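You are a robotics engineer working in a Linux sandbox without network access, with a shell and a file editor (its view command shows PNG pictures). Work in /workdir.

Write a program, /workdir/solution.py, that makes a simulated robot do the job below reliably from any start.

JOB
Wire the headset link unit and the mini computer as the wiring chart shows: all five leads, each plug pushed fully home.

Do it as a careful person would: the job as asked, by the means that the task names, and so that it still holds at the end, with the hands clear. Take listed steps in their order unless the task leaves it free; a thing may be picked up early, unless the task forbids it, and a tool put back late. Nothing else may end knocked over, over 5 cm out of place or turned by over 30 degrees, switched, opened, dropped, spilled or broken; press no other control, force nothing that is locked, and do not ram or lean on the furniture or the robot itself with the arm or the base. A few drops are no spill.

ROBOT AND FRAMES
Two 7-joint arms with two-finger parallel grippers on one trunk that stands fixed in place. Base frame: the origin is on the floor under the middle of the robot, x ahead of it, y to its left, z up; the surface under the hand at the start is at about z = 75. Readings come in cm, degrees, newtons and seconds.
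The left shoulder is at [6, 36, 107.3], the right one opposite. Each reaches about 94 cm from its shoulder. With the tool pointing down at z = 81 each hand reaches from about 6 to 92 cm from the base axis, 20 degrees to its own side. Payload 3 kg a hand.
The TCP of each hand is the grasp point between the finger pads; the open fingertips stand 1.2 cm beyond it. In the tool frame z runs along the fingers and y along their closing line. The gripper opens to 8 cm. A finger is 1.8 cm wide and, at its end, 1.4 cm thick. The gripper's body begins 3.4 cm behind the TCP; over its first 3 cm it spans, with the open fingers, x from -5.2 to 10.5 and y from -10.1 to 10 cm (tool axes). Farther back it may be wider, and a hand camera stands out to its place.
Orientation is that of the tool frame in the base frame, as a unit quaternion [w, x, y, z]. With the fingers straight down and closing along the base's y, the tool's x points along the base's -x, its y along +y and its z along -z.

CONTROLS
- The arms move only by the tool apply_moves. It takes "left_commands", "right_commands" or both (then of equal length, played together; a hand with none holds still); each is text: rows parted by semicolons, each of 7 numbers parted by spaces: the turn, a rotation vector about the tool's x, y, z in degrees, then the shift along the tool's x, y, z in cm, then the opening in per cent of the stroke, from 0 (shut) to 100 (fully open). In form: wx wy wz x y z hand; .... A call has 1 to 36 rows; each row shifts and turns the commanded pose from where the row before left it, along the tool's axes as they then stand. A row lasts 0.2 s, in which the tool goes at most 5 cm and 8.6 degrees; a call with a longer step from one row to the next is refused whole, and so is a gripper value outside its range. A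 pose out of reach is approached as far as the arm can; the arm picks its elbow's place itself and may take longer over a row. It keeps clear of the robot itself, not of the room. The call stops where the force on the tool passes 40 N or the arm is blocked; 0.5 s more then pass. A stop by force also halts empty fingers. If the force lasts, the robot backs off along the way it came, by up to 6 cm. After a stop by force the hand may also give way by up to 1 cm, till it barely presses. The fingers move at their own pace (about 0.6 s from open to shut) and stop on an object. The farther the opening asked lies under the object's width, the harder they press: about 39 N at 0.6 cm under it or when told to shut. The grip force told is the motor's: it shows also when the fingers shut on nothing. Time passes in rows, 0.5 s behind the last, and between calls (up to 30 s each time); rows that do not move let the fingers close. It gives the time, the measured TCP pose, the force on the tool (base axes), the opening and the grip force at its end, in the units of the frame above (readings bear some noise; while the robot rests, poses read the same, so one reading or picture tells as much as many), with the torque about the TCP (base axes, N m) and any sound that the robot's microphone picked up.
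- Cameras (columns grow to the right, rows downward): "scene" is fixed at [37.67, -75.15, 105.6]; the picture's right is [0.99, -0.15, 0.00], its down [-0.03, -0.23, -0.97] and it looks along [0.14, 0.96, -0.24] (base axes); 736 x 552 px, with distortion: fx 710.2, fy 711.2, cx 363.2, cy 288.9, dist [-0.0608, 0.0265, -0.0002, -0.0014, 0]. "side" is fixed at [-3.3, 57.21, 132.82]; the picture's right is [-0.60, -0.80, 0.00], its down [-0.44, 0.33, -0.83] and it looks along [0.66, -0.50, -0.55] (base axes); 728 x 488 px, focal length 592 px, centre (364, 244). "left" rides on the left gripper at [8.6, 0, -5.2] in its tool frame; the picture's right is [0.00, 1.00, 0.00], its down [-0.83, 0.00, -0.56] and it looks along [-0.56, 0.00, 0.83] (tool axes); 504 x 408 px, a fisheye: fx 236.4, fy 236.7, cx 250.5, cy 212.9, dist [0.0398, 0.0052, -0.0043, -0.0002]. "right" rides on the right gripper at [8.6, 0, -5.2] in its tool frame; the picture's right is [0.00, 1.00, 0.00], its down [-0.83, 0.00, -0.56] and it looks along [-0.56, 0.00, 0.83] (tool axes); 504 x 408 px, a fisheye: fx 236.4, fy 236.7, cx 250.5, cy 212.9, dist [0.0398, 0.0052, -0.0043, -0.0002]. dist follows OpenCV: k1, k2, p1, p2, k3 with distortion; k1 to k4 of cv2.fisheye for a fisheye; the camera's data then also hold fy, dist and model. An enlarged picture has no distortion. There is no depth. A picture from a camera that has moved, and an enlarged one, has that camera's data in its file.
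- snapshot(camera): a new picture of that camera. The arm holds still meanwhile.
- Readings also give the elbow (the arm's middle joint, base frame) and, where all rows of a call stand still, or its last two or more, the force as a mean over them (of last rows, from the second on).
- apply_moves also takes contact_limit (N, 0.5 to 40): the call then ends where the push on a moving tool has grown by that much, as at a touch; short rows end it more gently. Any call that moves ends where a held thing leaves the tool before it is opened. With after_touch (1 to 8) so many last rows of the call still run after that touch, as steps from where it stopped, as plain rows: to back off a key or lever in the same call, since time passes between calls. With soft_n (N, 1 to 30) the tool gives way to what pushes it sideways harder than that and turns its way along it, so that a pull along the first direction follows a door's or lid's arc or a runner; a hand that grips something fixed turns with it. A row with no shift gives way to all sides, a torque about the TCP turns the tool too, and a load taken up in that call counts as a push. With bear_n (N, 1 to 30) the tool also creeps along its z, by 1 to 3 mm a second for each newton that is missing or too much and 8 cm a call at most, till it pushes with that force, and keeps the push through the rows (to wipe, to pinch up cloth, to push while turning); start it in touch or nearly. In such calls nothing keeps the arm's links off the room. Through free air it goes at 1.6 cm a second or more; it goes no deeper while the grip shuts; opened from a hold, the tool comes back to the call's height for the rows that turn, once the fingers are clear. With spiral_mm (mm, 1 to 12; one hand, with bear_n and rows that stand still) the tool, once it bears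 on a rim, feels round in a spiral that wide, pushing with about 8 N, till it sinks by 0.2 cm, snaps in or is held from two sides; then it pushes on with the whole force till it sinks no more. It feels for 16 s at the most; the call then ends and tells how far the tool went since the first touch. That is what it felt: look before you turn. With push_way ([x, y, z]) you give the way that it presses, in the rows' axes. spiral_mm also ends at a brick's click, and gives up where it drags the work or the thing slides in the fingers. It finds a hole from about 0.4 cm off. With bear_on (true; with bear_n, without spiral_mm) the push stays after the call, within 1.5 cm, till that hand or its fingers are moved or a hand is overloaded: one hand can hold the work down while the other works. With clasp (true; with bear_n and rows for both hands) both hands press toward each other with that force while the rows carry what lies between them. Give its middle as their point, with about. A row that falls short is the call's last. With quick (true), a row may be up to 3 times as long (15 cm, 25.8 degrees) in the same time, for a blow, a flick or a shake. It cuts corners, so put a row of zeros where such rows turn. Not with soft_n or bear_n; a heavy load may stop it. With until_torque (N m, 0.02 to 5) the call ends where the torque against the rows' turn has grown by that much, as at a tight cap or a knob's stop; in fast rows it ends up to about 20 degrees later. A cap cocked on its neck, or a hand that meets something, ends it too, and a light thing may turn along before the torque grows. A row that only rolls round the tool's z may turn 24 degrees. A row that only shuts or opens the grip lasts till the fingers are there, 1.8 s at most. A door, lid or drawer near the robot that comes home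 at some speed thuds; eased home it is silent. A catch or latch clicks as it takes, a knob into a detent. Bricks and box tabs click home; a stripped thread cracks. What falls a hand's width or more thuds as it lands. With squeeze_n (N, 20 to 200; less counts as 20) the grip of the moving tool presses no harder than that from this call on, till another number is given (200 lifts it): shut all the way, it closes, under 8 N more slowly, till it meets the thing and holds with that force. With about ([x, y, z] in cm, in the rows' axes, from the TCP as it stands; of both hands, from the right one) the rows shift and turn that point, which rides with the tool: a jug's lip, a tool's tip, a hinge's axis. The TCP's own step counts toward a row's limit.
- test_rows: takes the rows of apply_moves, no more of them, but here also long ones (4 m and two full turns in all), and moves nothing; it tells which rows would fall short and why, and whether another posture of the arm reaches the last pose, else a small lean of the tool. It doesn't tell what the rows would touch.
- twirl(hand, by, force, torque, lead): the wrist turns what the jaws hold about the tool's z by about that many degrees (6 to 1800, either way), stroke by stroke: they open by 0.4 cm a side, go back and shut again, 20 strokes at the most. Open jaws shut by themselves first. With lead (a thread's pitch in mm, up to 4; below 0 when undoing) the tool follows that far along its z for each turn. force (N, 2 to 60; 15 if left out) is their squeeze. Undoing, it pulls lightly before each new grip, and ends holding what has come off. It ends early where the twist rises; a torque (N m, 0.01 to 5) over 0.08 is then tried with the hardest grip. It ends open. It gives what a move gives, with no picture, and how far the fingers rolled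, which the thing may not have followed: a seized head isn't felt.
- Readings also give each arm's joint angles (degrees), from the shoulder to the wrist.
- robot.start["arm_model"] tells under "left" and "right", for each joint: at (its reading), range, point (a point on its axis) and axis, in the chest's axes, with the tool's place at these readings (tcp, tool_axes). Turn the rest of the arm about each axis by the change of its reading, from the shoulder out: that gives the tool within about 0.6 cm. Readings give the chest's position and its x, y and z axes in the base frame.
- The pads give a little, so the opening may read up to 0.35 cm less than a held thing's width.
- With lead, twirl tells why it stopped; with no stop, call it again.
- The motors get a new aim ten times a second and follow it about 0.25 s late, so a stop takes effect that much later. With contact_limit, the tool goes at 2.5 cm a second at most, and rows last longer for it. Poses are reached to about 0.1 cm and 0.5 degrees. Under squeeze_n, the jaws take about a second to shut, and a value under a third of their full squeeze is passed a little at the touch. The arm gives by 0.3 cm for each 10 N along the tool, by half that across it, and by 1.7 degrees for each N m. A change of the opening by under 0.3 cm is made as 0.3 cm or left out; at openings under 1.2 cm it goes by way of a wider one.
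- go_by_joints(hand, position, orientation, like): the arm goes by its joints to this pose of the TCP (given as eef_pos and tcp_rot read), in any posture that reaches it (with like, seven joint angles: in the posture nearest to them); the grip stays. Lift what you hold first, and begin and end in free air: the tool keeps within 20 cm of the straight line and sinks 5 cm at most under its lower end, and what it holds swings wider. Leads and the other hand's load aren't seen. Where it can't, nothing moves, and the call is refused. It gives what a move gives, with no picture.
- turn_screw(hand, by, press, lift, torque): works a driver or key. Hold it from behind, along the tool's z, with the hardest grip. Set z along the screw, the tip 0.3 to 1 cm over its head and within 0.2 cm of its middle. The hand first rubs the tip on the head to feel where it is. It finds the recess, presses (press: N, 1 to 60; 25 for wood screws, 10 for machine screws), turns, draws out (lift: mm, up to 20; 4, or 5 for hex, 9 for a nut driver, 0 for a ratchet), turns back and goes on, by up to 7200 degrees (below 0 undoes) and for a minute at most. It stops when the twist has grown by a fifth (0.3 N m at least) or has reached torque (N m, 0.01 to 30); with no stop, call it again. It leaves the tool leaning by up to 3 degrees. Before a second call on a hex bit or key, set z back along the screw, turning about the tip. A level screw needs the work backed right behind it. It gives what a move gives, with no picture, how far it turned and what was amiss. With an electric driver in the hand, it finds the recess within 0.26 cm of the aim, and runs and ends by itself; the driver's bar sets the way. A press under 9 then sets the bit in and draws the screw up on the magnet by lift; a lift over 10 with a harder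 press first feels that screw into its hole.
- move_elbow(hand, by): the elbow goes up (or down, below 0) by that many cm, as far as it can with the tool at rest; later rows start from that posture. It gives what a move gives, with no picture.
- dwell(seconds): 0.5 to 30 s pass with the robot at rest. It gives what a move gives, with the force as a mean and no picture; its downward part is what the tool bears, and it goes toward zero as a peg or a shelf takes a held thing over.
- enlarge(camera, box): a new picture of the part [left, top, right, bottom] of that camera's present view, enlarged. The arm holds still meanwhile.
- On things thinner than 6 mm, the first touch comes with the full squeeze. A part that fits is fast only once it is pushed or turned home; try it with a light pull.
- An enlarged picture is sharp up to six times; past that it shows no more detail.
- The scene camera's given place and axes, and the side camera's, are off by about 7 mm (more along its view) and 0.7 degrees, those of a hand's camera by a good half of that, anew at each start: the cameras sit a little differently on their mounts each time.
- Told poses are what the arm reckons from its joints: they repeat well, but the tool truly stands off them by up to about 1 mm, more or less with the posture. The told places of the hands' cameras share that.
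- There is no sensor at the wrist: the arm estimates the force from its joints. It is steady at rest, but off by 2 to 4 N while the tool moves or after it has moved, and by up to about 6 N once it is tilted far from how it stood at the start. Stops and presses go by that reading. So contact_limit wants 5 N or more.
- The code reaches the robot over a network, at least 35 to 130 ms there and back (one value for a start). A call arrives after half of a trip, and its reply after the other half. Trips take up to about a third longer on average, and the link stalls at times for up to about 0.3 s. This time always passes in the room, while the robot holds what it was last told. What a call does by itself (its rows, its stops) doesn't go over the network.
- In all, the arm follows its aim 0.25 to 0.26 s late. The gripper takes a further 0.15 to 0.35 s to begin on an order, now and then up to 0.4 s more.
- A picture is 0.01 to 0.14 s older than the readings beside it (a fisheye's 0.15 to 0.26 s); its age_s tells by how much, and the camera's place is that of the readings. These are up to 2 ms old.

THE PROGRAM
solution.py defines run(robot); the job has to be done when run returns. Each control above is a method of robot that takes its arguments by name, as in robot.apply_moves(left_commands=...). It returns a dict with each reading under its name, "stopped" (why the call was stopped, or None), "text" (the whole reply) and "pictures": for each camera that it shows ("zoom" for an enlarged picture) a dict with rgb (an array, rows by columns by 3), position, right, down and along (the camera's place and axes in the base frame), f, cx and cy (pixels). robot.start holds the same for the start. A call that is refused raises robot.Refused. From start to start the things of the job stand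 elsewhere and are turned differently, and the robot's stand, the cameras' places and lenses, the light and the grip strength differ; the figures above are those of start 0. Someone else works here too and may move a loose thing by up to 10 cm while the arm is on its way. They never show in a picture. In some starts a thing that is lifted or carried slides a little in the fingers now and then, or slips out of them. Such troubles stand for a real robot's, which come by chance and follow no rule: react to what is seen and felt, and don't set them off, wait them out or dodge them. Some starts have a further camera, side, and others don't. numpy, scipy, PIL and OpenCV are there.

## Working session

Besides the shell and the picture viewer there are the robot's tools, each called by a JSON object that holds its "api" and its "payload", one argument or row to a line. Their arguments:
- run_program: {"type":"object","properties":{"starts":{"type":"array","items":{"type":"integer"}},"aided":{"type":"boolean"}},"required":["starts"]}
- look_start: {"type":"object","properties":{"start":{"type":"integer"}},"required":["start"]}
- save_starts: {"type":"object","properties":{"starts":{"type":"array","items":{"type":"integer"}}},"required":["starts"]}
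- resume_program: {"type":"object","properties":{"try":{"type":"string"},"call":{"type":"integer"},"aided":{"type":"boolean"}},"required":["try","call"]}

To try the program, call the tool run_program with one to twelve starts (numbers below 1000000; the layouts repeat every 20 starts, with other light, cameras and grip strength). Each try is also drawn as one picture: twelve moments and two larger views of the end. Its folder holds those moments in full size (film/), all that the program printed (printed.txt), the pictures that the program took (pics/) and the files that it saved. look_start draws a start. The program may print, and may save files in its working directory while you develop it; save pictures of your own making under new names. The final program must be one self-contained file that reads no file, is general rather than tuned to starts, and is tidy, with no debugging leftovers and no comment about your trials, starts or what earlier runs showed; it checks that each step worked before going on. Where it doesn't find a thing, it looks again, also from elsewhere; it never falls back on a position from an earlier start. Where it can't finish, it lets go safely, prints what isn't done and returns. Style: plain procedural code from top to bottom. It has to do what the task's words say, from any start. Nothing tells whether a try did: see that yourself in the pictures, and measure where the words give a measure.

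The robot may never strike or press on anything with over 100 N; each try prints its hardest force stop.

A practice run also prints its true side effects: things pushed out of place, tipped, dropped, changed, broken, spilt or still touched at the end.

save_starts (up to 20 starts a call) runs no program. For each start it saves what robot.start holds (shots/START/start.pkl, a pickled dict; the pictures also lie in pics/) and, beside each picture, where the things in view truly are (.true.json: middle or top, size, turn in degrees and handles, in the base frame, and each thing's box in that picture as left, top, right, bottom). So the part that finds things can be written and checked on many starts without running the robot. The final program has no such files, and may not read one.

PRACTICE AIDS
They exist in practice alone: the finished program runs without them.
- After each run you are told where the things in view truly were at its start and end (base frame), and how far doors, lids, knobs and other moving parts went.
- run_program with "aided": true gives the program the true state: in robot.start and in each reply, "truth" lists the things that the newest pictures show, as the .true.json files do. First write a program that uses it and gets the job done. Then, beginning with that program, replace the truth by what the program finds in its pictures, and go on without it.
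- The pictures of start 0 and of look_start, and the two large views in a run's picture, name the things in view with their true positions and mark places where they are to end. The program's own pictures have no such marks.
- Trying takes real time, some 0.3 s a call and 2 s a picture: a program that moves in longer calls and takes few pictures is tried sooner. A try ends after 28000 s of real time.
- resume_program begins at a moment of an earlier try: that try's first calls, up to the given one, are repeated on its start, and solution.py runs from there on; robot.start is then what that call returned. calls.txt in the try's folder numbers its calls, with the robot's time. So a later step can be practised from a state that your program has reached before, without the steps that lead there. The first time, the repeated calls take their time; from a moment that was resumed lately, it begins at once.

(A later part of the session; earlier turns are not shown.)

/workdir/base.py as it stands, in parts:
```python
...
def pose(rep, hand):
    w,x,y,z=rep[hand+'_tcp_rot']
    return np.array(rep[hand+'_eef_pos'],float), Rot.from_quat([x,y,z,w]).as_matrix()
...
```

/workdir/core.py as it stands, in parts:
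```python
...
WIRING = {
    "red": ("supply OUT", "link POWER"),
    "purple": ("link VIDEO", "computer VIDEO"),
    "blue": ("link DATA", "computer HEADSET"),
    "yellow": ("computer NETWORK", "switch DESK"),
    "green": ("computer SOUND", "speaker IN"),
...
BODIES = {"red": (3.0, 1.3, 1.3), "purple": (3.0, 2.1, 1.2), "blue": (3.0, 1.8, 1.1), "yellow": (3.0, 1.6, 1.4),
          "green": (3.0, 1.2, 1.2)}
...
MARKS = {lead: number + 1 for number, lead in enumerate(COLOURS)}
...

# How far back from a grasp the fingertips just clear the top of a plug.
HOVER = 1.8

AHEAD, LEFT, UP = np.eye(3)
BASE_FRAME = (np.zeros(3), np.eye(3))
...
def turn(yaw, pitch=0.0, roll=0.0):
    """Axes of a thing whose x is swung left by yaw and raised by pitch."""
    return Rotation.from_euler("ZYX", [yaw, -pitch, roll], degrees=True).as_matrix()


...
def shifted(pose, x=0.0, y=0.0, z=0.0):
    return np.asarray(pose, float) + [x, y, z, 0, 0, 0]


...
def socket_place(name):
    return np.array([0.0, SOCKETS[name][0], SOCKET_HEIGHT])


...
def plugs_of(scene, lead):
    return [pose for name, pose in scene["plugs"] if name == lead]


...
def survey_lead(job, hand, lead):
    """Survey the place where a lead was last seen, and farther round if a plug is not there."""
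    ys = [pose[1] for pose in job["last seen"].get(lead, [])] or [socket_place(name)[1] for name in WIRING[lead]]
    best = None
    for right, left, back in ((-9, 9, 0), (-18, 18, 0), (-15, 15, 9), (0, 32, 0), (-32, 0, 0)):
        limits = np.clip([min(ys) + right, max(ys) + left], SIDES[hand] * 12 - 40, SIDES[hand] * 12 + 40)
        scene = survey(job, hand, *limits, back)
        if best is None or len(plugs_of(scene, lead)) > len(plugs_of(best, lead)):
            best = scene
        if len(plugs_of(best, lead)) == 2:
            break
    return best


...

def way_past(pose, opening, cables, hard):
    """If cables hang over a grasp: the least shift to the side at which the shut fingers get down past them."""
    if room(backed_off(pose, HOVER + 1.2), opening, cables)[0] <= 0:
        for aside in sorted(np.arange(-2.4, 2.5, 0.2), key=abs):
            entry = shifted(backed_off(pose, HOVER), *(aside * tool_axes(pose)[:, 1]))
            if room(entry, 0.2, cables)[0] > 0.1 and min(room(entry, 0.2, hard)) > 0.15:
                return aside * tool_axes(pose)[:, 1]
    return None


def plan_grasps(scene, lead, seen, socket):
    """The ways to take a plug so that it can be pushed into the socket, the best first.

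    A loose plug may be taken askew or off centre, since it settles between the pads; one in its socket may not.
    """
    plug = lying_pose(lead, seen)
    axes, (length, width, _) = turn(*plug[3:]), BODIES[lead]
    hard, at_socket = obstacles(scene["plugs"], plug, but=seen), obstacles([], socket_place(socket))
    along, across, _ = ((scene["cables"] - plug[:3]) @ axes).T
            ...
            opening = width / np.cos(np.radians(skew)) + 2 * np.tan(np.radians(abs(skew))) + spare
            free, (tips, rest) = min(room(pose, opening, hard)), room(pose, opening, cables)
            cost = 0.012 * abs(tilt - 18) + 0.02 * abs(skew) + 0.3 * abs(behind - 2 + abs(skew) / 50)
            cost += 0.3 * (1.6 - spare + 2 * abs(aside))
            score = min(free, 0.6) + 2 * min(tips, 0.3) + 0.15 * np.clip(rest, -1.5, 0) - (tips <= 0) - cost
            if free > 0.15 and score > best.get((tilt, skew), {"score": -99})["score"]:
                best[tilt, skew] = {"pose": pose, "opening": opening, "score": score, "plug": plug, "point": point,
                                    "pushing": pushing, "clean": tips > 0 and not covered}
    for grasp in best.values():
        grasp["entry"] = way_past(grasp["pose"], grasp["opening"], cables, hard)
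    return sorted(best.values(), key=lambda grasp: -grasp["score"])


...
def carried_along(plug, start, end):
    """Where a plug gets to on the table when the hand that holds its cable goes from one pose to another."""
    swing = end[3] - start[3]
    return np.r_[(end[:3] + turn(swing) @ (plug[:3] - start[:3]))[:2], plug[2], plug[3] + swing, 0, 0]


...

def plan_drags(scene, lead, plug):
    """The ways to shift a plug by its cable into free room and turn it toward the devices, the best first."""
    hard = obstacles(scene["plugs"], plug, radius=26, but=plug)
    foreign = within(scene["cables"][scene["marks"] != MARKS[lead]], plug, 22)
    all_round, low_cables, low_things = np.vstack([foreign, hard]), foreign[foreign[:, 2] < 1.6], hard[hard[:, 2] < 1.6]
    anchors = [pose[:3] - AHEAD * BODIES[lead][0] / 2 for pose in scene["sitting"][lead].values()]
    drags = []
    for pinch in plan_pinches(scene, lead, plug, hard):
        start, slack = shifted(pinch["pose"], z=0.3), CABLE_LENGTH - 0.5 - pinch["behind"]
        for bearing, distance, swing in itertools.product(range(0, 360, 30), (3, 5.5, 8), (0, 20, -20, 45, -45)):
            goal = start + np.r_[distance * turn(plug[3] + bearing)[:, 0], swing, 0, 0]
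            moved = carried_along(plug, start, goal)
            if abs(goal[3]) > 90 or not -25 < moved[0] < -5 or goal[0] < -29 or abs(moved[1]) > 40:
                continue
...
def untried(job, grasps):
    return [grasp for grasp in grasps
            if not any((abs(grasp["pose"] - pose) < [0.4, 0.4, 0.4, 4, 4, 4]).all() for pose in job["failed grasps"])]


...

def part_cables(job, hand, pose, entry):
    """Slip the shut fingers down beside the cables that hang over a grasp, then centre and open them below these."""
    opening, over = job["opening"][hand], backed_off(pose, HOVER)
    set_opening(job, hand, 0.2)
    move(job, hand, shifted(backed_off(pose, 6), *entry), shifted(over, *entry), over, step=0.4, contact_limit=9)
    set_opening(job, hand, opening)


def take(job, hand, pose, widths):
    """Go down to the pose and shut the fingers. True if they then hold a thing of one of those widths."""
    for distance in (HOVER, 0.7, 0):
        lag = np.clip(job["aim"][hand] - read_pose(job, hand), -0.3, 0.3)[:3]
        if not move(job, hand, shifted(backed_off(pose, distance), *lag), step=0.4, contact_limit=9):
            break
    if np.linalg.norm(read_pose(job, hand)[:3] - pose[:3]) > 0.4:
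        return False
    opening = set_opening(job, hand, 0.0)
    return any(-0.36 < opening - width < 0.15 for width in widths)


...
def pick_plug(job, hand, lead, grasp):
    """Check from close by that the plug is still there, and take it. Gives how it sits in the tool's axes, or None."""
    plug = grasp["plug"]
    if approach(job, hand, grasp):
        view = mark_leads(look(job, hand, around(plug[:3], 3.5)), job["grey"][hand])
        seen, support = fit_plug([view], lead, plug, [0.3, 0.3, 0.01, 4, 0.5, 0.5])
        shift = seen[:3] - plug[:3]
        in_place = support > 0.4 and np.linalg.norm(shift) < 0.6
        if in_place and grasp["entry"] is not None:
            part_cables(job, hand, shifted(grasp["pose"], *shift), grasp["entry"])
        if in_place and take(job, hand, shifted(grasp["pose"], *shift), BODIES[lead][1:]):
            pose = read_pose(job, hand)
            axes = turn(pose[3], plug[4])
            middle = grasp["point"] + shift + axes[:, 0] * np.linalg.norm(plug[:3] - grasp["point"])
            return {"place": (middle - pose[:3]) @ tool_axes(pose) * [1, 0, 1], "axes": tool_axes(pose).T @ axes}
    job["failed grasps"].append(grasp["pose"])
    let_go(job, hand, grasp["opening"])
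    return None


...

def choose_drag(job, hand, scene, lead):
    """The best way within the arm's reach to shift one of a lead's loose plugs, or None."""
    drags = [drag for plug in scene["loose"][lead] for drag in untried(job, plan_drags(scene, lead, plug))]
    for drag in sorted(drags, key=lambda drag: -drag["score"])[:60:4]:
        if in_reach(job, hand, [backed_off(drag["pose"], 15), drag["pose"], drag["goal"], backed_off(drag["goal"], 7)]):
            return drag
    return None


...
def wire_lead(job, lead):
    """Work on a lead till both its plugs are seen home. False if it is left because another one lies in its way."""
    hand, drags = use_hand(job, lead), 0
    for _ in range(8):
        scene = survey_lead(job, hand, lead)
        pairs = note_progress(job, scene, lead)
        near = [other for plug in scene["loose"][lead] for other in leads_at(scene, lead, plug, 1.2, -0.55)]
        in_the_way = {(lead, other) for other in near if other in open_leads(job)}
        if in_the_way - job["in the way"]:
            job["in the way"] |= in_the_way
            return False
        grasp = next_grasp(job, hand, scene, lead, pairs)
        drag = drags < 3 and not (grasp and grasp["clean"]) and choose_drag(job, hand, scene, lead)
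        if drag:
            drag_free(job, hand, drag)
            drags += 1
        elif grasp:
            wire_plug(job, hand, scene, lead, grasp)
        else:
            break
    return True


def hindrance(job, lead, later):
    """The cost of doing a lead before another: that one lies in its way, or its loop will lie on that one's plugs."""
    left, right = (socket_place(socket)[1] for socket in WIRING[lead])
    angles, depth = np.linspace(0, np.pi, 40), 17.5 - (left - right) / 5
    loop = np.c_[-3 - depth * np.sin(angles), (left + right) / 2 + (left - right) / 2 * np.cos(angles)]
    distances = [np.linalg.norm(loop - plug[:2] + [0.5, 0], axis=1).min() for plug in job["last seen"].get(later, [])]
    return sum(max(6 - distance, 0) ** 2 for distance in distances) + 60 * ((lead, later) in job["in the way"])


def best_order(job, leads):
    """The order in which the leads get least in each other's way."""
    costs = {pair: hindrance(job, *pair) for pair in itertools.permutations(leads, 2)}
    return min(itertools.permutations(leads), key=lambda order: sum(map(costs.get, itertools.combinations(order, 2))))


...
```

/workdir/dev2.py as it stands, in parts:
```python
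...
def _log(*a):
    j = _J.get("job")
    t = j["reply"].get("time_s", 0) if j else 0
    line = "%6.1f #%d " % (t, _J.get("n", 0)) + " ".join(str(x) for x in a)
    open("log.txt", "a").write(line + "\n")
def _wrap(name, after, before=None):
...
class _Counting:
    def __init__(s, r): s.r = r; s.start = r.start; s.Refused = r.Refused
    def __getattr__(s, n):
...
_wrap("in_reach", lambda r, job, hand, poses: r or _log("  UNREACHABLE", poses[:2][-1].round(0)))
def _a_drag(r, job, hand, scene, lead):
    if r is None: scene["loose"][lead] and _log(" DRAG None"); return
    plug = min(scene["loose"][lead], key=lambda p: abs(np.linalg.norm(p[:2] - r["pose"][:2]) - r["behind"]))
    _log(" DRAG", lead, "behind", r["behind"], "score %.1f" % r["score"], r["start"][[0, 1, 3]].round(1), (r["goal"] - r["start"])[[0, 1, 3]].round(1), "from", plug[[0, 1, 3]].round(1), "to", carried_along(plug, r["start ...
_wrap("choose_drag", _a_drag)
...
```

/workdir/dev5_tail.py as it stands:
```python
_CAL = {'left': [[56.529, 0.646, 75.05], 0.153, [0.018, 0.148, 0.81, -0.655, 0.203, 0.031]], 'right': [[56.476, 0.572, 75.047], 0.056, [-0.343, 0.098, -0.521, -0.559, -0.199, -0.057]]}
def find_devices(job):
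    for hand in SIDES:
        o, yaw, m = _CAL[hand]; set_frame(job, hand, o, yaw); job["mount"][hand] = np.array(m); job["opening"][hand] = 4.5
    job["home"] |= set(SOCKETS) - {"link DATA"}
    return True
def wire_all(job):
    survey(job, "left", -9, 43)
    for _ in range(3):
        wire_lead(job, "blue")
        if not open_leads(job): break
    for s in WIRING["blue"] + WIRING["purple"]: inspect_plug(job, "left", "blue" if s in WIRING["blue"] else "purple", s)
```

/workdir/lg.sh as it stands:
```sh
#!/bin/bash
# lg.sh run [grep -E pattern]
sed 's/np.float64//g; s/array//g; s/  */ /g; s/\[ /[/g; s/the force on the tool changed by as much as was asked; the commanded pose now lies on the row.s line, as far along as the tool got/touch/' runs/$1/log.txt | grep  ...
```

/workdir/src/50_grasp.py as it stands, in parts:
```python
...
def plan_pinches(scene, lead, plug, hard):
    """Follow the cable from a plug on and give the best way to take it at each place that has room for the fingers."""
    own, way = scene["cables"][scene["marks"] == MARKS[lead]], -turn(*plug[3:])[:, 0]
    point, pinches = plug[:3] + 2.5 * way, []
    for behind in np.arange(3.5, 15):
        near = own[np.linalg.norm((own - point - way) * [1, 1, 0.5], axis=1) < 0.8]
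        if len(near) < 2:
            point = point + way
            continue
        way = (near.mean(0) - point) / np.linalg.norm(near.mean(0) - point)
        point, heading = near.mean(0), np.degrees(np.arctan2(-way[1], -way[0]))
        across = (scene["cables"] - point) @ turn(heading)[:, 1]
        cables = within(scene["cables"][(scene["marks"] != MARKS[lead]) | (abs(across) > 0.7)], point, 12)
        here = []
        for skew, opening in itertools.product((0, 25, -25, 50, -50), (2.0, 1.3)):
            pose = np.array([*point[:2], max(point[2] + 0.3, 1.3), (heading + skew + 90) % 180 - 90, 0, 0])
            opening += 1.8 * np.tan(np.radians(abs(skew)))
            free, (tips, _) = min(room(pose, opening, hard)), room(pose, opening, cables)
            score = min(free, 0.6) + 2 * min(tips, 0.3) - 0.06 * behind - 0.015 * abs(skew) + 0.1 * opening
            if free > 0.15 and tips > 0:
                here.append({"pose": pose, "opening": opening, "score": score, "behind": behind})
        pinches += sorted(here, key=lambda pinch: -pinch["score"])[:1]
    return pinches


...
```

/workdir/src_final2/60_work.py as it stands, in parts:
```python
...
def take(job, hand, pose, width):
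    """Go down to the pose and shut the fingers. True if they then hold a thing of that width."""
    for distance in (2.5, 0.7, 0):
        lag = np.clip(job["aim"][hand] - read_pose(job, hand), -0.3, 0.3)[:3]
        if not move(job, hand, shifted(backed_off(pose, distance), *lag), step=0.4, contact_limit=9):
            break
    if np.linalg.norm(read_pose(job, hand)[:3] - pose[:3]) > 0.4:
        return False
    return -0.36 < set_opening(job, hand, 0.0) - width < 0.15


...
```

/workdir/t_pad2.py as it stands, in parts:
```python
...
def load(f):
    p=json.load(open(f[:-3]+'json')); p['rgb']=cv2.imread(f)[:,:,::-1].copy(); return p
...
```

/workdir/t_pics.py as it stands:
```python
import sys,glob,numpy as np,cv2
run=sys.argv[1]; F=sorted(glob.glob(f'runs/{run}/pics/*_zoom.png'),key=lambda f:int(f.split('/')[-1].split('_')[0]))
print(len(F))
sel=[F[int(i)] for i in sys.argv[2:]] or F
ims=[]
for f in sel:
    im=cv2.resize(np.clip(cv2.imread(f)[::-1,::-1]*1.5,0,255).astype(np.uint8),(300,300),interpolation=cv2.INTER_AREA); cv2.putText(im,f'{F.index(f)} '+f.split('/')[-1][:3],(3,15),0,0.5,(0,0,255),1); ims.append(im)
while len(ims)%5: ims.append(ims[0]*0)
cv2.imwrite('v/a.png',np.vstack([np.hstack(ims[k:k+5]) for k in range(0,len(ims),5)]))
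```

```bash
cd /workdir && ./lg.sh 032_start3205 . 220; python3 t_pics.py 032_start3205 4 6 7 8 9 11 14 17 -2 -1; awk '$1>=222 && $1<=242' runs/032_start3205/calls.txt | tr '\n' ';'
```

```text
 285.0 #6 survey left [-9 43] r2+0 p2+0 b1+0 y0+1
 292.1 #12 survey left [-7.4 21.9 0. ] r0+1 p2+0 b1+1 y0+1
 292.1 #12 state blue in [0.23] [-3.9 4.3 0.8 -17.2 -1.7 8. ] todo ['link DATA']
 292.1 #13 plan link DATA (([-5.2, 4.7, 1.6, -17.2, 24. , 0. ]), (3.4), (-2.58), False)
 292.1 #13 DRAG None
 296.6 #15 near [-0.11 -0.05 -0. 0.82 -0.15 0.09] support 0.75
 305.3 #20 STOP left stopped in row 3 (left hand): touch [-6.04 4.24 2.81 -17.82 24.22 0.62] goal [-5.41 5.07 2.12 -17.16 24. 0. ] F [-3.61 -4.99 2.3 ] -76 -59 124 128 104 26 -47
 305.3 #20 take False [-0.76 -0.45 1.2 ] 3.26 (1.8, 1.1) -76 -59 124 128 104 26 -47
 319.3 #28 survey left [-7.46 13.33 0. ] p1+0 b1+1 y0+1
 319.3 #28 state blue in [0.16] [-2.3 5.4 0.8 -28.6 4.6 -11.7] todo ['link DATA']
 319.3 #28 plan link DATA None
 319.3 #28 DRAG None
 326.4 #34 survey left [-7.43 14.39 0. ] p1+0 b1+1 y0+1
 326.4 #34 state blue in [0.19] [-2.2 5.4 0.8 -27.3 0.8 -10.7] todo ['link DATA']
 326.4 #34 plan link DATA None
 326.4 #34 DRAG None
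 333.7 #40 survey left [-7.43 14.38 0. ] p1+0 b1+1 y0+1
 333.7 #40 state blue in [0.24] [-2.2 5.4 0.7 -28.7 3.4 -5.7] todo ['link DATA']
 333.7 #40 plan link DATA None
 333.7 #40 DRAG None
 337.9 #42 inspect link DATA None
 340.0 #44 inspect computer HEADSET [0.04 0.21]
 342.1 #46 inspect link VIDEO [-0.04 0.43]
 344.1 #48 inspect computer VIDEO [0.43 -4.06]
 347.4 #49 END real 75
20
222 290.2 s apply_moves;223 290.3 s enlarge;224 292.1 s apply_moves;225 292.2 s enlarge;226 293.6 s test_rows;227 296.6 s apply_moves;228 296.7 s enlarge;229 298.0 s apply_moves;230 302.0 s apply_moves;231 303.2 s apply_moves;232 304.0 s apply_moves;233 305.3 s apply_moves;234 306.7 s apply_moves;235 313.1 s apply_moves;236 315.5 s apply_moves;237 315.6 s enlarge;238 317.4 s apply_moves;239 317.5 s enlarge;240 319.3 s apply_moves;241 319.4 s enlarge;242 322.6 s apply_moves;
```

View /workdir/v/a.png

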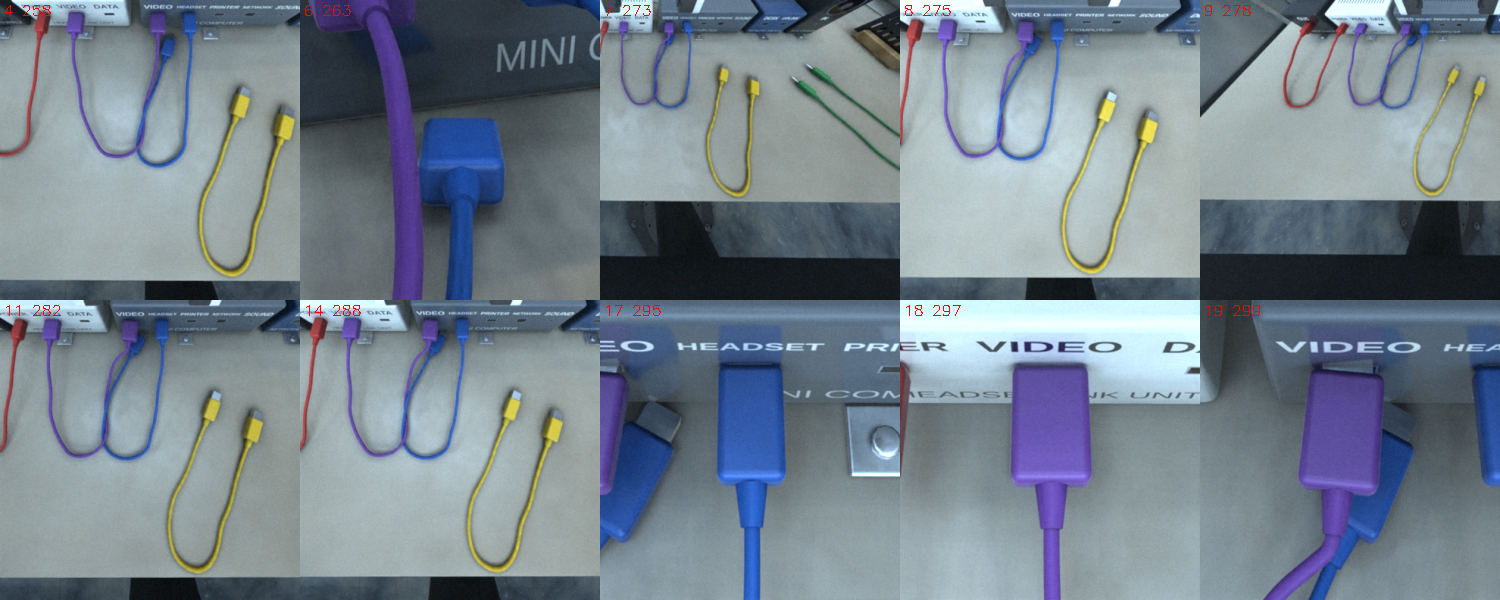

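```bash
cd /workdir && python3 - <<'E'
import re
def rep(a,b):
    global s
    assert s.count(a)==1,a
    s=s.replace(a,b)
p='src/00_head.py'; s=open(p).read()
rep('''
# How far back from a grasp the fingertips just clear the top of a plug.
HOVER = 1.8
''','')
open(p,'w').write(s)
p='src/50_grasp.py'; s=open(p).read()
s=s[:s.index('def way_past(')]+s[s.index('def plan_grasps('):]
rep('''    for grasp in best.values():
        grasp["entry"] = way_past(grasp["pose"], grasp["opening"], cables, hard)
''','')
open(p,'w').write(s)
p='src/60_work.py'; s=open(p).read()
s=s[:s.index('def part_cables(')]+s[s.index('def take(job'):]
rep("(HOVER, 0.7, 0)","(2.5, 0.7, 0)")
rep('''        if in_place and grasp["entry"] is not None:
            part_cables(job, hand, shifted(grasp["pose"], *shift), grasp["entry"])
''','')
open(p,'w').write(s)
E
./mk.sh; diff -r src_final2 src | grep -c '^[<>]'; cp -r src src_031; cat > t_lane.py <<'E'
import pickle,glob,re,numpy as np,itertools,collections
from core import *
np.set_printoptions(suppress=True,precision=1,linewidth=200)
by=collections.defaultdict(list)
for run in sorted(glob.glob('runs/02[1238]_*')+glob.glob('runs/01[67]_*')):
    F=sorted(glob.glob(run+'/survey*.pkl'))[:2]
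    if len(F)<2: continue
    job={'last seen':{},'in the way':set()}
    for f in F:
        sc=pickle.load(open(f,'rb'))['scene']; job['last seen'].update({l:plugs_of(sc,l) for l in WIRING if len(plugs_of(sc,l))==2})
    order=best_order(job,list(WIRING)); out=[]
    for a,b in itertools.combinations(order,2):
        for p in job['last seen'].get(b,[]):
            for s in WIRING[a]:
                d=p[1]-socket_place(s)[1]
                if abs(d)<3.5 and p[0]>-14: out.append('%s(%.1f,%.1f,%.0f) d%.1f %s'%(b[0],p[0],p[1],p[3],d,a[0]))
    n=int(run.split('start')[1]); by[n%20].append((n,''.join(o[0] for o in order),out))
for k in sorted(by):
    for r in by[k][-2:]: print(k,*r)
E
python3 t_lane.py
```

```text
67
0 40 bprgy ['p(-10.7,13.3,23) d0.4 b']
0 320 bprgy ['p(-10.9,13.3,24) d0.4 b']
1 301 prbyg ['b(-7.8,4.7,35) d-1.3 p']
1 501 prbyg ['b(-7.8,4.6,28) d-1.4 p']
2 22 rbpyg ['p(-8.1,15.8,28) d2.9 b', 'p(-4.9,10.5,-156) d-2.4 b']
2 322 rbpyg ['p(-8.0,15.9,25) d3.0 b', 'p(-4.7,10.6,29) d-2.3 b']
3 43 prbgy []
3 323 prbgy []
4 304 bpryg ['p(-12.6,13.5,4) d0.6 b']
4 804 bpryg ['p(-12.5,13.4,7) d0.5 b']
5 25 bpryg ['p(-6.6,13.2,12) d0.3 b']
5 305 bpryg ['p(-6.5,13.1,11) d0.2 b']
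6 46 rpbgy []
6 326 rpbgy []
7 247 rpbyg ['b(-8.7,8.9,-164) d2.9 p', 'b(-7.4,2.9,11) d-3.1 p', 'g(-9.5,-21.3,-6) d-2.8 y']
7 307 rpbyg ['b(-8.8,8.8,-162) d2.8 p', 'b(-7.4,3.2,12) d-2.8 p', 'g(-9.5,-21.2,-7) d-2.7 y']
8 48 prbyg ['b(-4.7,7.0,16) d1.0 p', 'g(-13.1,-20.4,31) d-1.9 y']
8 308 prbyg ['b(-4.6,6.9,3) d0.9 p', 'g(-13.0,-20.5,30) d-2.0 y']
9 249 prbyg ['b(-12.0,3.5,-148) d-2.5 p', 'g(-10.1,-20.7,-16) d-2.2 y']
9 329 prbyg ['b(-11.8,3.7,-152) d-2.3 p', 'g(-10.2,-20.7,163) d-2.2 y']
10 310 prbyg ['b(-11.8,5.4,-194) d-0.6 p']
11 211 rpbyg ['b(-7.9,3.2,6) d-2.8 p', 'g(-12.6,-20.5,17) d-2.0 y']
11 331 rpbyg ['b(-7.9,3.3,6) d-2.7 p', 'g(-12.8,-20.5,19) d-2.0 y']
12 12 rpbyg ['b(-5.7,7.6,-11) d1.6 p']
12 332 rpbyg ['b(-5.6,7.6,-4) d1.6 p']
13 253 rpbyg ['b(-7.6,4.5,-11) d-1.5 p']
13 313 rpbyg ['b(-7.6,4.6,-14) d-1.4 p']
14 14 rpbyg []
14 334 rpbyg []
15 35 rpbyg []
15 335 rpbyg []
16 256 rpbyg ['b(-7.1,8.0,62) d2.0 p', 'b(-7.9,8.2,130) d2.2 p']
16 256 rpbyg ['b(-7.6,8.3,-185) d2.3 p']
17 337 bpryg []
17 2117 bpryg []
18 218 rbpyg []
18 338 rbpyg []
19 319 prbyg ['b(-7.8,4.7,36) d-1.3 p']
19 339 prbyg ['b(-7.8,4.7,37) d-1.3 p']
```

```bash
cd /workdir && for r in 022_start301 028_start501 022_start308 023_start332 022_start313 022_start319 023_start339 022_start305 021_start256; do [ -d runs/$r ] || r=$(cd runs; ls -d 02?_${r#*_} | head -1); echo "== $r"; ./lg.sh $r 'state (blue|purple)|DRAG|plan (link DATA|link VIDEO|computer VIDEO|computer HEADSET).*False|take False' 400 | grep -v 'todo \[\]' | sed -E "s/^ *[0-9.]+ #[0-9]+ //; s/todo.*//; s/[][(),]//g; s/behind/b/; s/score//" | cut -c1-110; done
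```

```text
== 022_start301
state purple in  -11.8 19.1 0.6 8.4 -0.6 8.8 -10.8 13. 0.6 9.7 1.4 -4.9 
state purple in -0.02 -11.1 19.1 0.8 47.3 -4.4 3.2 
state blue in  -7.8 4.7 0.5 30.2 -2.6 1.4 -4.7 -0.6 0.6 28.3 -4. -8.  
plan link DATA -9.1 3.9 1.6 43.2 29.  0.  3.3 0.34 False
state blue in 0.15 -6.3 6.3 1. 6.3 -3.9 7.6 
plan link DATA -6.9 6.2 1.5 6.3 14.1 0.  3.4 -2.36 False
DRAG blue b 10.5  1.6 -16. 4.2 27.2 -1.8 2.4 20.  from -6.3 6.3 6.3 to -9.3 11.9 26.3
state blue in 0.09 -7.8 9.9 0.6 22.1 -3. 7.  
take False -1.37 0.05 2.76 2.81 1.2 65 29 -36 165 -1 -32 36
state blue in -0.06 0.16 
== 028_start501
state purple in  -11.8 19.1 0.7 8.9 -1.4 1.7 -10.8 12.9 0.7 8.5 -1.6 -3.  
state purple in  -11.8 19. 0.6 8.4 -1.9 1.7 -10.8 13. 0.6 8.6 -4. -3.  
state purple in 0.02 -11.1 19.1 0.7 45.8 -1.6 -1.2 
state blue in  -7.8 4.7 0.5 29.3 -3.5 -0.6 -4.6 -0.6 0.5 30.3 1.7 0.7 
plan link DATA -8.9 3.7 1.6 29.3 29.  0.  3.0 0.17 False
state blue in 0.09 -6.2 6.3 0.6 7. 4.5 -1.1 
plan link DATA -7.  6.2 1.6 7.  18.  0.  3.4 -2.35 False
DRAG blue b 8.5  1.8 -14.4 4.8 16.3 3. 0.4 45.  from -6.2 6.3 7.  to -6.6 12.1 52. 
state blue in 0.12 -5.9 11.3 0.6 36.2 0.8 -4.6 
take False -2.08 0.03 3.96 2.82 1.2 65 25 -36 167 1 -33 32
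== 022_start308
state purple in  -8.9 17. 0.6 32.1 -0.7 -1.8 -6.5 12.9 0.6 34.7 -2.9 -0.1 
state purple in 0.02 -8.9 17. 0.6 32.9 -2.4 -1.  
state blue in  -4.2 0.8 0.6 8. -3.9 -1.2 -4.7 6.8 0.6 12.3 -4.9 -0.9 
plan link DATA -5.5 6.6 1.6 12.3 18.  0.  3.4 -2.34 False
state blue in 0.14 -4.7 6.8 0.6 5.8 -2.7 4.7 
plan link DATA -5.6 6.7 1.6 5.8 18.  0.  3.4 -2.35 False
DRAG blue b 12.5  1.6 -16.7 4.9 22.4 -3.2 4.5 0.  from -4.7 6.8 5.8 to -7.9 11.3 5.8
state blue in 0.13 -8.5 9.9 0.5 25.9 -3.2 1.6 
state blue in -0.02 0.16 
== 023_start332
state purple in  -18.3 9.3 0.7 34.1 6.3 1.9 -21.8 14.4 0.8 32.5 6.9 13.3 
state blue in  -6.7 1.4 0.6 -12. 1.6 5.6 -5.4 7.5 0.6 -11.7 1.8 1.1 
state blue in 0.06 -6.6 1.5 0.7 -17.4 1. 2.3 
state purple in  -21.8 14.4 0.7 34.1 -2.5 11.  -18. 9.1 0.7 36.1 -9.4 1.3 
plan computer VIDEO -19.3 8.5 1.6 10.1 29.  0.  4.9 -1.96 False
state purple in 0.05 -18. 9.1 0.6 34.7 -11.2 0.1 
plan computer VIDEO -19.3 8.5 1.6 8.7 29.  0.  4.9 -1.91 False
DRAG purple b 3.5  3.5 -20.9 7.2 28.7 -6.6 -4.6 -20.  from -18. 9.1 34.7 to -24.1 3.4 14.7
state purple in 0.05 -24.1 1.8 0.5 -42.4 3.1 -1.6 
== 022_start313
state purple in  -15.7 3. 0.7 2.1 -1.4 -1.4 -16.1 9.1 0.7 5.8 -4.1 3.6 
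state blue in  -10.6 -1.3 0.5 -12.4 -4.3 1.  -7.4 4.6 0.6 -13.3 1.3 2.8 
state blue in 0.08 -10.4 -1.5 0.6 -21.4 -9.8 -3.2 
state purple in  -15.7 3.1 0.7 2.4 -2.9 -2.6 -16.1 9.1 0.7 6.3 -3.2 5.6 
plan link VIDEO -17.  9.1 1.6 6.3 18.  0.  3.7 -2.39 False
plan computer VIDEO -16.5 3.1 1.6 2.4 18.  0.  3.7 -2.37 False
DRAG purple b 4.5  3.9 -20. 2.9 5.  -8. -0.3 0.  from -15.7 3.1 2.4 to -23.7 2.8 2.4
state purple in  -21.3 0.9 0.6 -13.6 -6.9 -3.3 -16.1 9.2 0.6 5.6 -3.5 5.1 
plan link VIDEO -16.9 9.1 1.6 5.6 18.  0.  3.7 -2.36 False
state purple in 0.11 -14. 15.1 0.7 53.2 -0.1 0.5 
== 022_start319
state purple in  -14.5 12. 0.7 -23.9 -6.3 -2.3 -11.9 17.8 0.6 -24.9 -1.8 4.9 
state purple in 0.1 -8. 20.3 0.6 16.5 -5.2 3.1 
state blue in  -7.6 4.8 0.6 32.7 1.1 -2.8 -4.3 -0.4 0.6 32.6 -1.1 -0.8 
plan link DATA -8.7 4.1 1.6 32.7 18.  0.  3.4 1.07 False
state blue in 0.17 -5.4 5.5 0.7 9.2 2. -0.7 
plan link DATA -6.2 5.3 1.6 9.2 18.  0.  3.4 -2.33 False
DRAG blue b 5.5  1.2 -10.7 5. -7.4 -1.3 7.9 -20.  from -5.4 5.5 9.2 to -6.8 11.5 -10.8
state blue in 0.09 -5.9 13.4 0.6 36.1 -2.5 -2.3 
== 023_start339
state purple in  -11.8 17.8 0.7 -24.5 -1.8 4.1 -14.4 12.1 0.6 -24. -2. -4.  
state purple in 0.14 -8.1 20.3 0.6 16.5 -3.7 4.6 
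state blue in  -7.6 4.8 0.5 33. 0.3 -0.9 -4.3 -0.4 0.6 32.6 -0.2 -10.7 
plan link DATA -8.7 4.1 1.6 33.  18.  0.  3.4 1.08 False
state blue in 0.22 -5.3 5.6 0.7 9.2 3.2 1.  
plan link DATA -6.1 5.4 1.6 9.2 18.  0.  3.4 -2.35 False
DRAG blue b 5.5  1.1 -10.7 5.1 -5.6 -1.3 7.9 -20.  from -5.3 5.6 9.2 to -6.8 11.6 -10.8
state blue in 0.22 -6.1 13.7 0.6 40.1 -1.4 2.5 
== 022_start305
state blue in  -5.5 5.8 0.6 -20.8 -2.3 3.9 -7.9 0.1 0.6 -22.1 -1.4 3.5 
state blue in 0.06 -7.8 0. 0.5 -25.2 -2.9 2.6 
state purple in  -6.1 13. 0.6 20.8 -2.4 5.5 -7.4 18.7 0.6 13.4 -3.9 -0.2 
plan computer VIDEO -6.8 12.8 1.6 20.8 18.  0.  3.7 -2.36 False
state purple in -0.02 -4.6 12.3 0.6 16.7 -1.8 -2.6 
plan computer VIDEO -5.4 12.1 1.6 16.7 18.  0.  3.7 -2.31 False
DRAG purple b 14.5  1.6 -18.6 11.6 -19.9 -2.9 0.7 -20.  from -4.6 12.3 16.7 to -8.2 8.2 -3.3
state purple in -0.01 -9.2 7.6 0.8 -27.6 -6.8 0.9 
== 021_start256
state purple in  -11.9 15.4 0.5 -31.9 -1.8 7.5 -15.3 10.1 0.6 -32.8 -2.3 -3.9 
state blue in  -9.5 2.4 0.5 -20.6 -8.6 1.4 -7.4 8.3 0.5 -19.9 -0.4 5.5 
state blue in -0.02 -8.4 2. 0.6 -48.3 -9.3 6.2 
state purple in  -11.9 15.4 0.6 -32.1 -0.4 8.  -15.3 10.8 0.7 -28.2 -2.7 -3.6 
state purple in 0.12 -9.7 16. 0.7 36.8 -5.8 -1.3 
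```

```bash
cd /workdir && python3 - <<'E'
def rep(a,b):
    global s
    assert s.count(a)==1,a
    s=s.replace(a,b)
p='src/50_grasp.py'; s=open(p).read()
rep('''def plan_drags(scene, lead, plug):
    """The ways to shift a plug by its cable into free room and turn it toward the devices, the best first."""
''','''def hanging_loop(lead):
    """Points on the table under the loop in which a lead will hang from its sockets."""
    left, right = (socket_place(socket)[1] for socket in WIRING[lead])
    angles, depth = np.linspace(0, np.pi, 40), 17.5 - (left - right) / 5
    return np.c_[-3 - depth * np.sin(angles), (left + right) / 2 + (left - right) / 2 * np.cos(angles), 0 * angles]


def in_lane(lead, plug):
    """Whether a plug lies close before one of a lead's sockets, where that lead's cable will shut the fingers out."""
    return plug[0] > -9.5 and any(abs(plug[1] - socket_place(socket)[1]) < 2 for socket in WIRING[lead])


def plan_drags(scene, lead, plug, loops):
    """The ways to shift a plug by its cable into free room and turn it toward the devices, the best first.

    The room under the loops that are yet to be hung doesn't count as free.
    """
''')
rep('''    all_round, low_cables, low_things = np.vstack([foreign, hard]), foreign[foreign[:, 2] < 1.6], hard[hard[:, 2] < 1.6]
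''','''    low_cables, low_things = foreign[foreign[:, 2] < 1.6], hard[hard[:, 2] < 1.6]
    all_round = np.vstack([foreign, hard, *loops])
''')
open(p,'w').write(s)
p='src/60_work.py'; s=open(p).read()
rep('''def choose_drag(job, hand, scene, lead):
    """The best way within the arm's reach to shift one of a lead's loose plugs, or None."""
    drags = [drag for plug in scene["loose"][lead] for drag in untried(job, plan_drags(scene, lead, plug))]
''','''def choose_drag(job, hand, scene, lead, stuck):
    """The best drag within reach, or None: of another plug out of a lead's lanes, else of its own if they are stuck."""
    strays = [(other, plug, [hanging_loop(lead)]) for other in WIRING for plug in scene["loose"][other]
              if other != lead and scene["loose"][lead] and in_lane(lead, plug)]
    own = [(lead, plug, []) for plug in scene["loose"][lead] if stuck]
    drags = [drag for task in strays or own for drag in untried(job, plan_drags(scene, *task))]
''')
rep('''drags < 3 and not (grasp and grasp["clean"]) and choose_drag(job, hand, scene, lead)''','''drags < 3 and choose_drag(job, hand, scene, lead, stuck=not (grasp and grasp["clean"]))''')
rep('''    left, right = (socket_place(socket)[1] for socket in WIRING[lead])
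    angles, depth = np.linspace(0, np.pi, 40), 17.5 - (left - right) / 5
    loop = np.c_[-3 - depth * np.sin(angles), (left + right) / 2 + (left - right) / 2 * np.cos(angles)]
''','''    loop = hanging_loop(lead)[:, :2]
''')
open(p,'w').write(s)
p='src/40_leads.py'; s=open(p).read()
rep('''    """Survey the place where a lead was last seen, and farther round if a plug is not there."""
''','''    """Survey the places where a lead and plugs in its lanes were last seen, and farther round if it is not there."""
''')
rep('''    best = None
    for right, left, back''','''    ys += [pose[1] for other, poses in job["last seen"].items() for pose in poses
           if other != lead and in_lane(lead, pose)]
    best = None
    for right, left, back''')
open(p,'w').write(s)
E
./mk.sh; awk 'length>120' core.py; cat > t_p.py <<'E'
import pickle,glob,numpy as np,cv2,time
from core import *
np.set_printoptions(suppress=True,precision=1,linewidth=200)
COL={'red':(0,0,220),'purple':(200,0,160),'blue':(230,110,0),'yellow':(0,190,210),'green':(0,160,0)}
def P(p): return (int((26-p[1])*11),int((1-p[0])*11))
def box(im,lead,pl,c,t):
    q=pl[:3]+np.array([[-1.5,-1,0],[1.5,-1,0],[2.3,0,0],[1.5,1,0],[-1.5,1,0]])*[1,BODIES[lead][1]/2,1]@turn(pl[3]).T
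    cv2.polylines(im,[np.array([P(a) for a in q])],True,c,t)
ims=[]
for n,lead in ((301,'purple'),(305,'purple'),(305,'blue'),(308,'purple'),(332,'purple'),(313,'purple'),(319,'purple'),(339,'purple')):
    run=glob.glob(f'runs/02[1238]_start{n}')[0]
    sc=pickle.load(open(sorted(glob.glob(run+'/survey*.pkl'))[0],'rb'))['scene']
    im=np.full((380,400,3),255,np.uint8)
    for l in WIRING:
        for p in sc['cables'][sc['marks']==MARKS[l]][::3]: cv2.circle(im,P(p),1,COL[l],-1)
    for l,pl in sc['plugs']: box(im,l,pl,COL[l],2)
    for p in hanging_loop(lead): cv2.circle(im,P(p),2,(90,90,90),-1)
    for o in WIRING:
        for plug in sc['loose'][o]:
            if o!=lead and in_lane(lead,plug):
                t=time.time(); D=plan_drags(sc,o,plug,[hanging_loop(lead)]); d=D[0]; m=carried_along(plug,d['start'],d['goal'])
                print(n,lead,o,plug,'behind',d['behind'],'score %.1f'%d['score'],m,'%.1fs'%(time.time()-t)); box(im,o,m,(0,0,0),1); cv2.arrowedLine(im,P(d['start']),P(d['goal']),(0,0,0),1)
    cv2.putText(im,f'{n} {lead}',(3,370),0,0.5,(0,0,0),1); ims.append(im)
cv2.imwrite('v/a.png',np.vstack([np.hstack(ims[:4]),np.hstack(ims[4:])]))
E
python3 t_p.py
```

```text
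Traceback (most recent call last):
  File "/workdir/t_p.py", line 21, in <module>
    t=time.time(); D=plan_drags(sc,o,plug,[hanging_loop(lead)]); d=D[0]; m=carried_along(plug,d['start'],d['goal'])
                                                                   ~^^^
IndexError: list index out of range
```

View /workdir/v/a.png

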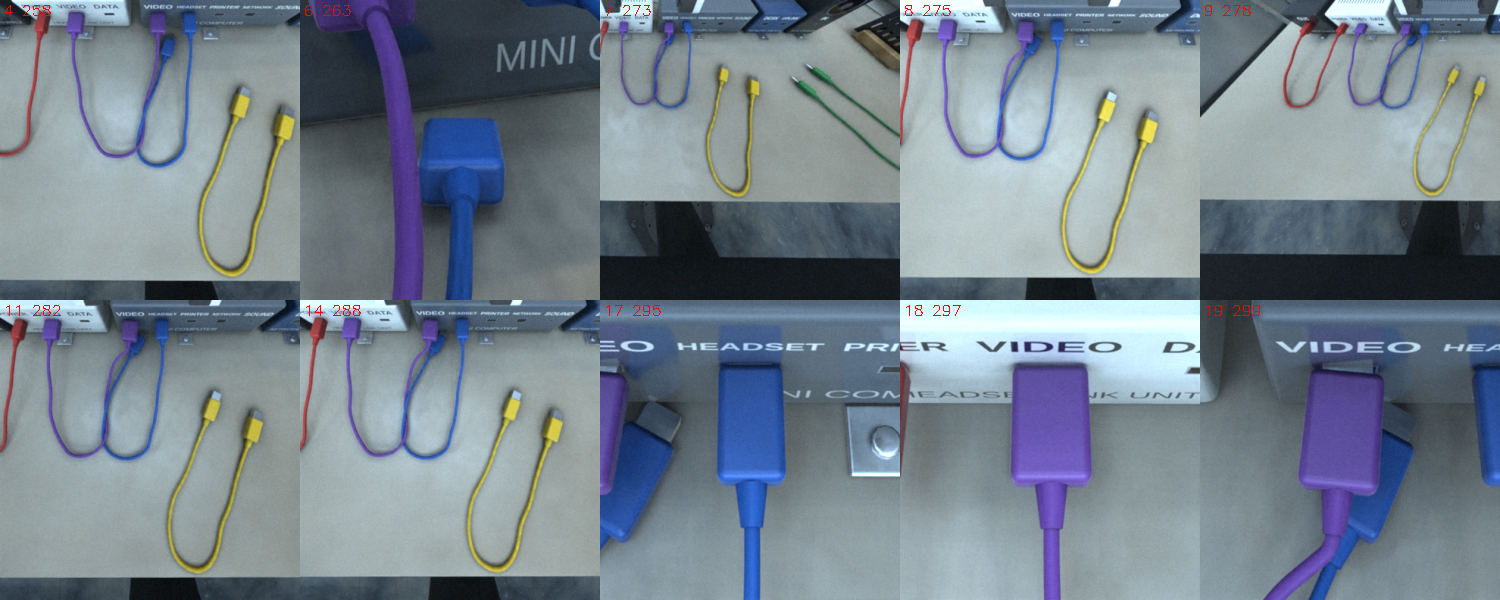

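```bash
cd /workdir && sed -i 's/D=plan_drags(sc,o,plug,\[hanging_loop(lead)\]); d=D\[0\];/D=plan_drags(sc,o,plug,[hanging_loop(lead)])\n                if not D: print(n,lead,o,plug,"NONE",len(plan_pinches(sc,o,plug,obstacles(sc["plugs"],plug,26,plug)))); continue\n                d=D[0];/' t_p.py && python3 t_p.py
```

```text
301 purple blue [ -8.    4.7   0.8 197.1  12.9 -27. ] NONE 0
305 purple blue [ -5.6   5.8   0.5 -24.9  -2.7  11.7] behind 12.5 score 1.1 [ -5.3   2.8   0.5 -24.9   0.    0. ] 0.7s
305 blue purple [-6.5 13.1  0.6 10.9 -4.9  1.4] NONE 0
308 purple blue [-4.6  6.9  0.7 -0.1 -4.9 18.3] behind 12.5 score 1.2 [-7.2  8.4  0.7 -0.1  0.   0. ] 0.6s
332 purple blue [ -5.6   7.5   0.5 -14.6   2.6  11.4] NONE 0
313 purple blue [ -7.6   4.6   0.6 -14.   -4.2  15.4] NONE 0
339 purple blue [-7.8  4.8  0.7 32.4  0.6 15.3] NONE 0/workdir/core.py:821: RuntimeWarning: invalid value encountered in divide
  way = (near.mean(0) - point) / np.linalg.norm(near.mean(0) - point)
```

View /workdir/v/a.png

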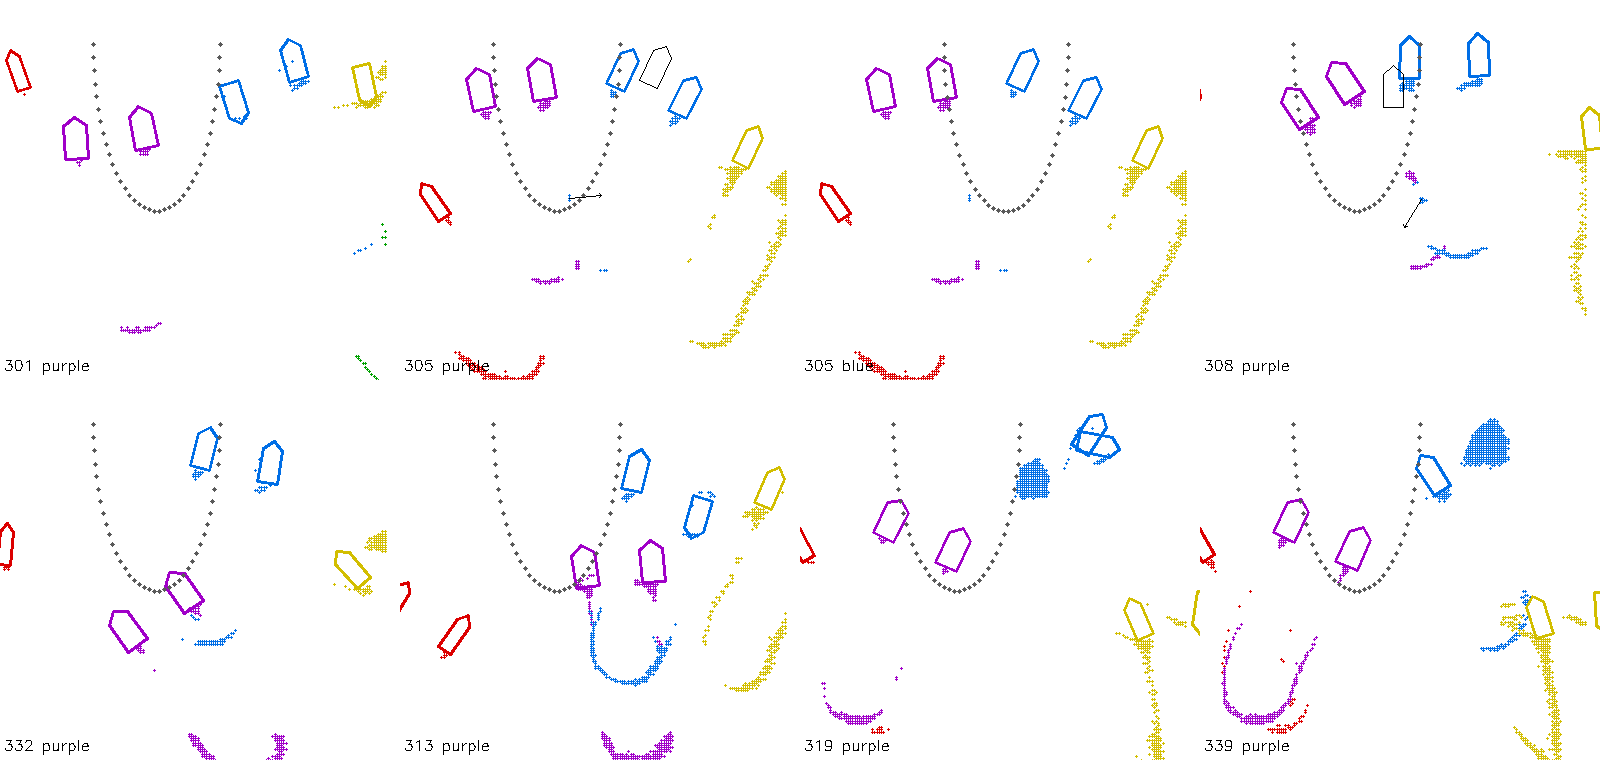

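```bash
cd /workdir && python3 - <<'E'
def rep(a,b):
    global s
    assert s.count(a)==1,a
    s=s.replace(a,b)
p='src/50_grasp.py'; s=open(p).read()
rep('''        if len(near) < 2:
''','''        if len(near) < 2 or np.linalg.norm(near.mean(0) - point) < 0.1:
''')
open(p,'w').write(s)
p='dev2.py'; s=open(p).read()
rep('''def _a_drag(r, job, hand, scene, lead):
    if r is None: scene["loose"][lead] and _log(" DRAG None"); return
    plug = min(scene["loose"][lead], key=lambda p: abs(np.linalg.norm(p[:2] - r["pose"][:2]) - r["behind"]))
''','''def _a_tasks(r, scene, lead, plug, loops):
    for d in r: d["who"] = (lead + ("*" if loops else ""), plug)
    if not r: _log(" DRAG None", lead, plug.round(1), bool(loops))
_wrap("plan_drags", _a_tasks)
def _a_drag(r, job, hand, scene, lead, stuck):
    if r is None: return
    lead, plug = r["who"]
''')
open(p,'w').write(s)
E
(sed 's/s.start = r.start;/s.start = {**r.dwell(seconds=0.5), "pictures": {h: r.snapshot(camera=h)["pictures"][h] for h in SIDES}};/' dev2.py; cat dev5_tail.py) > dev5.py; ./mk.sh dev2.py
```

```text
(no output)
```

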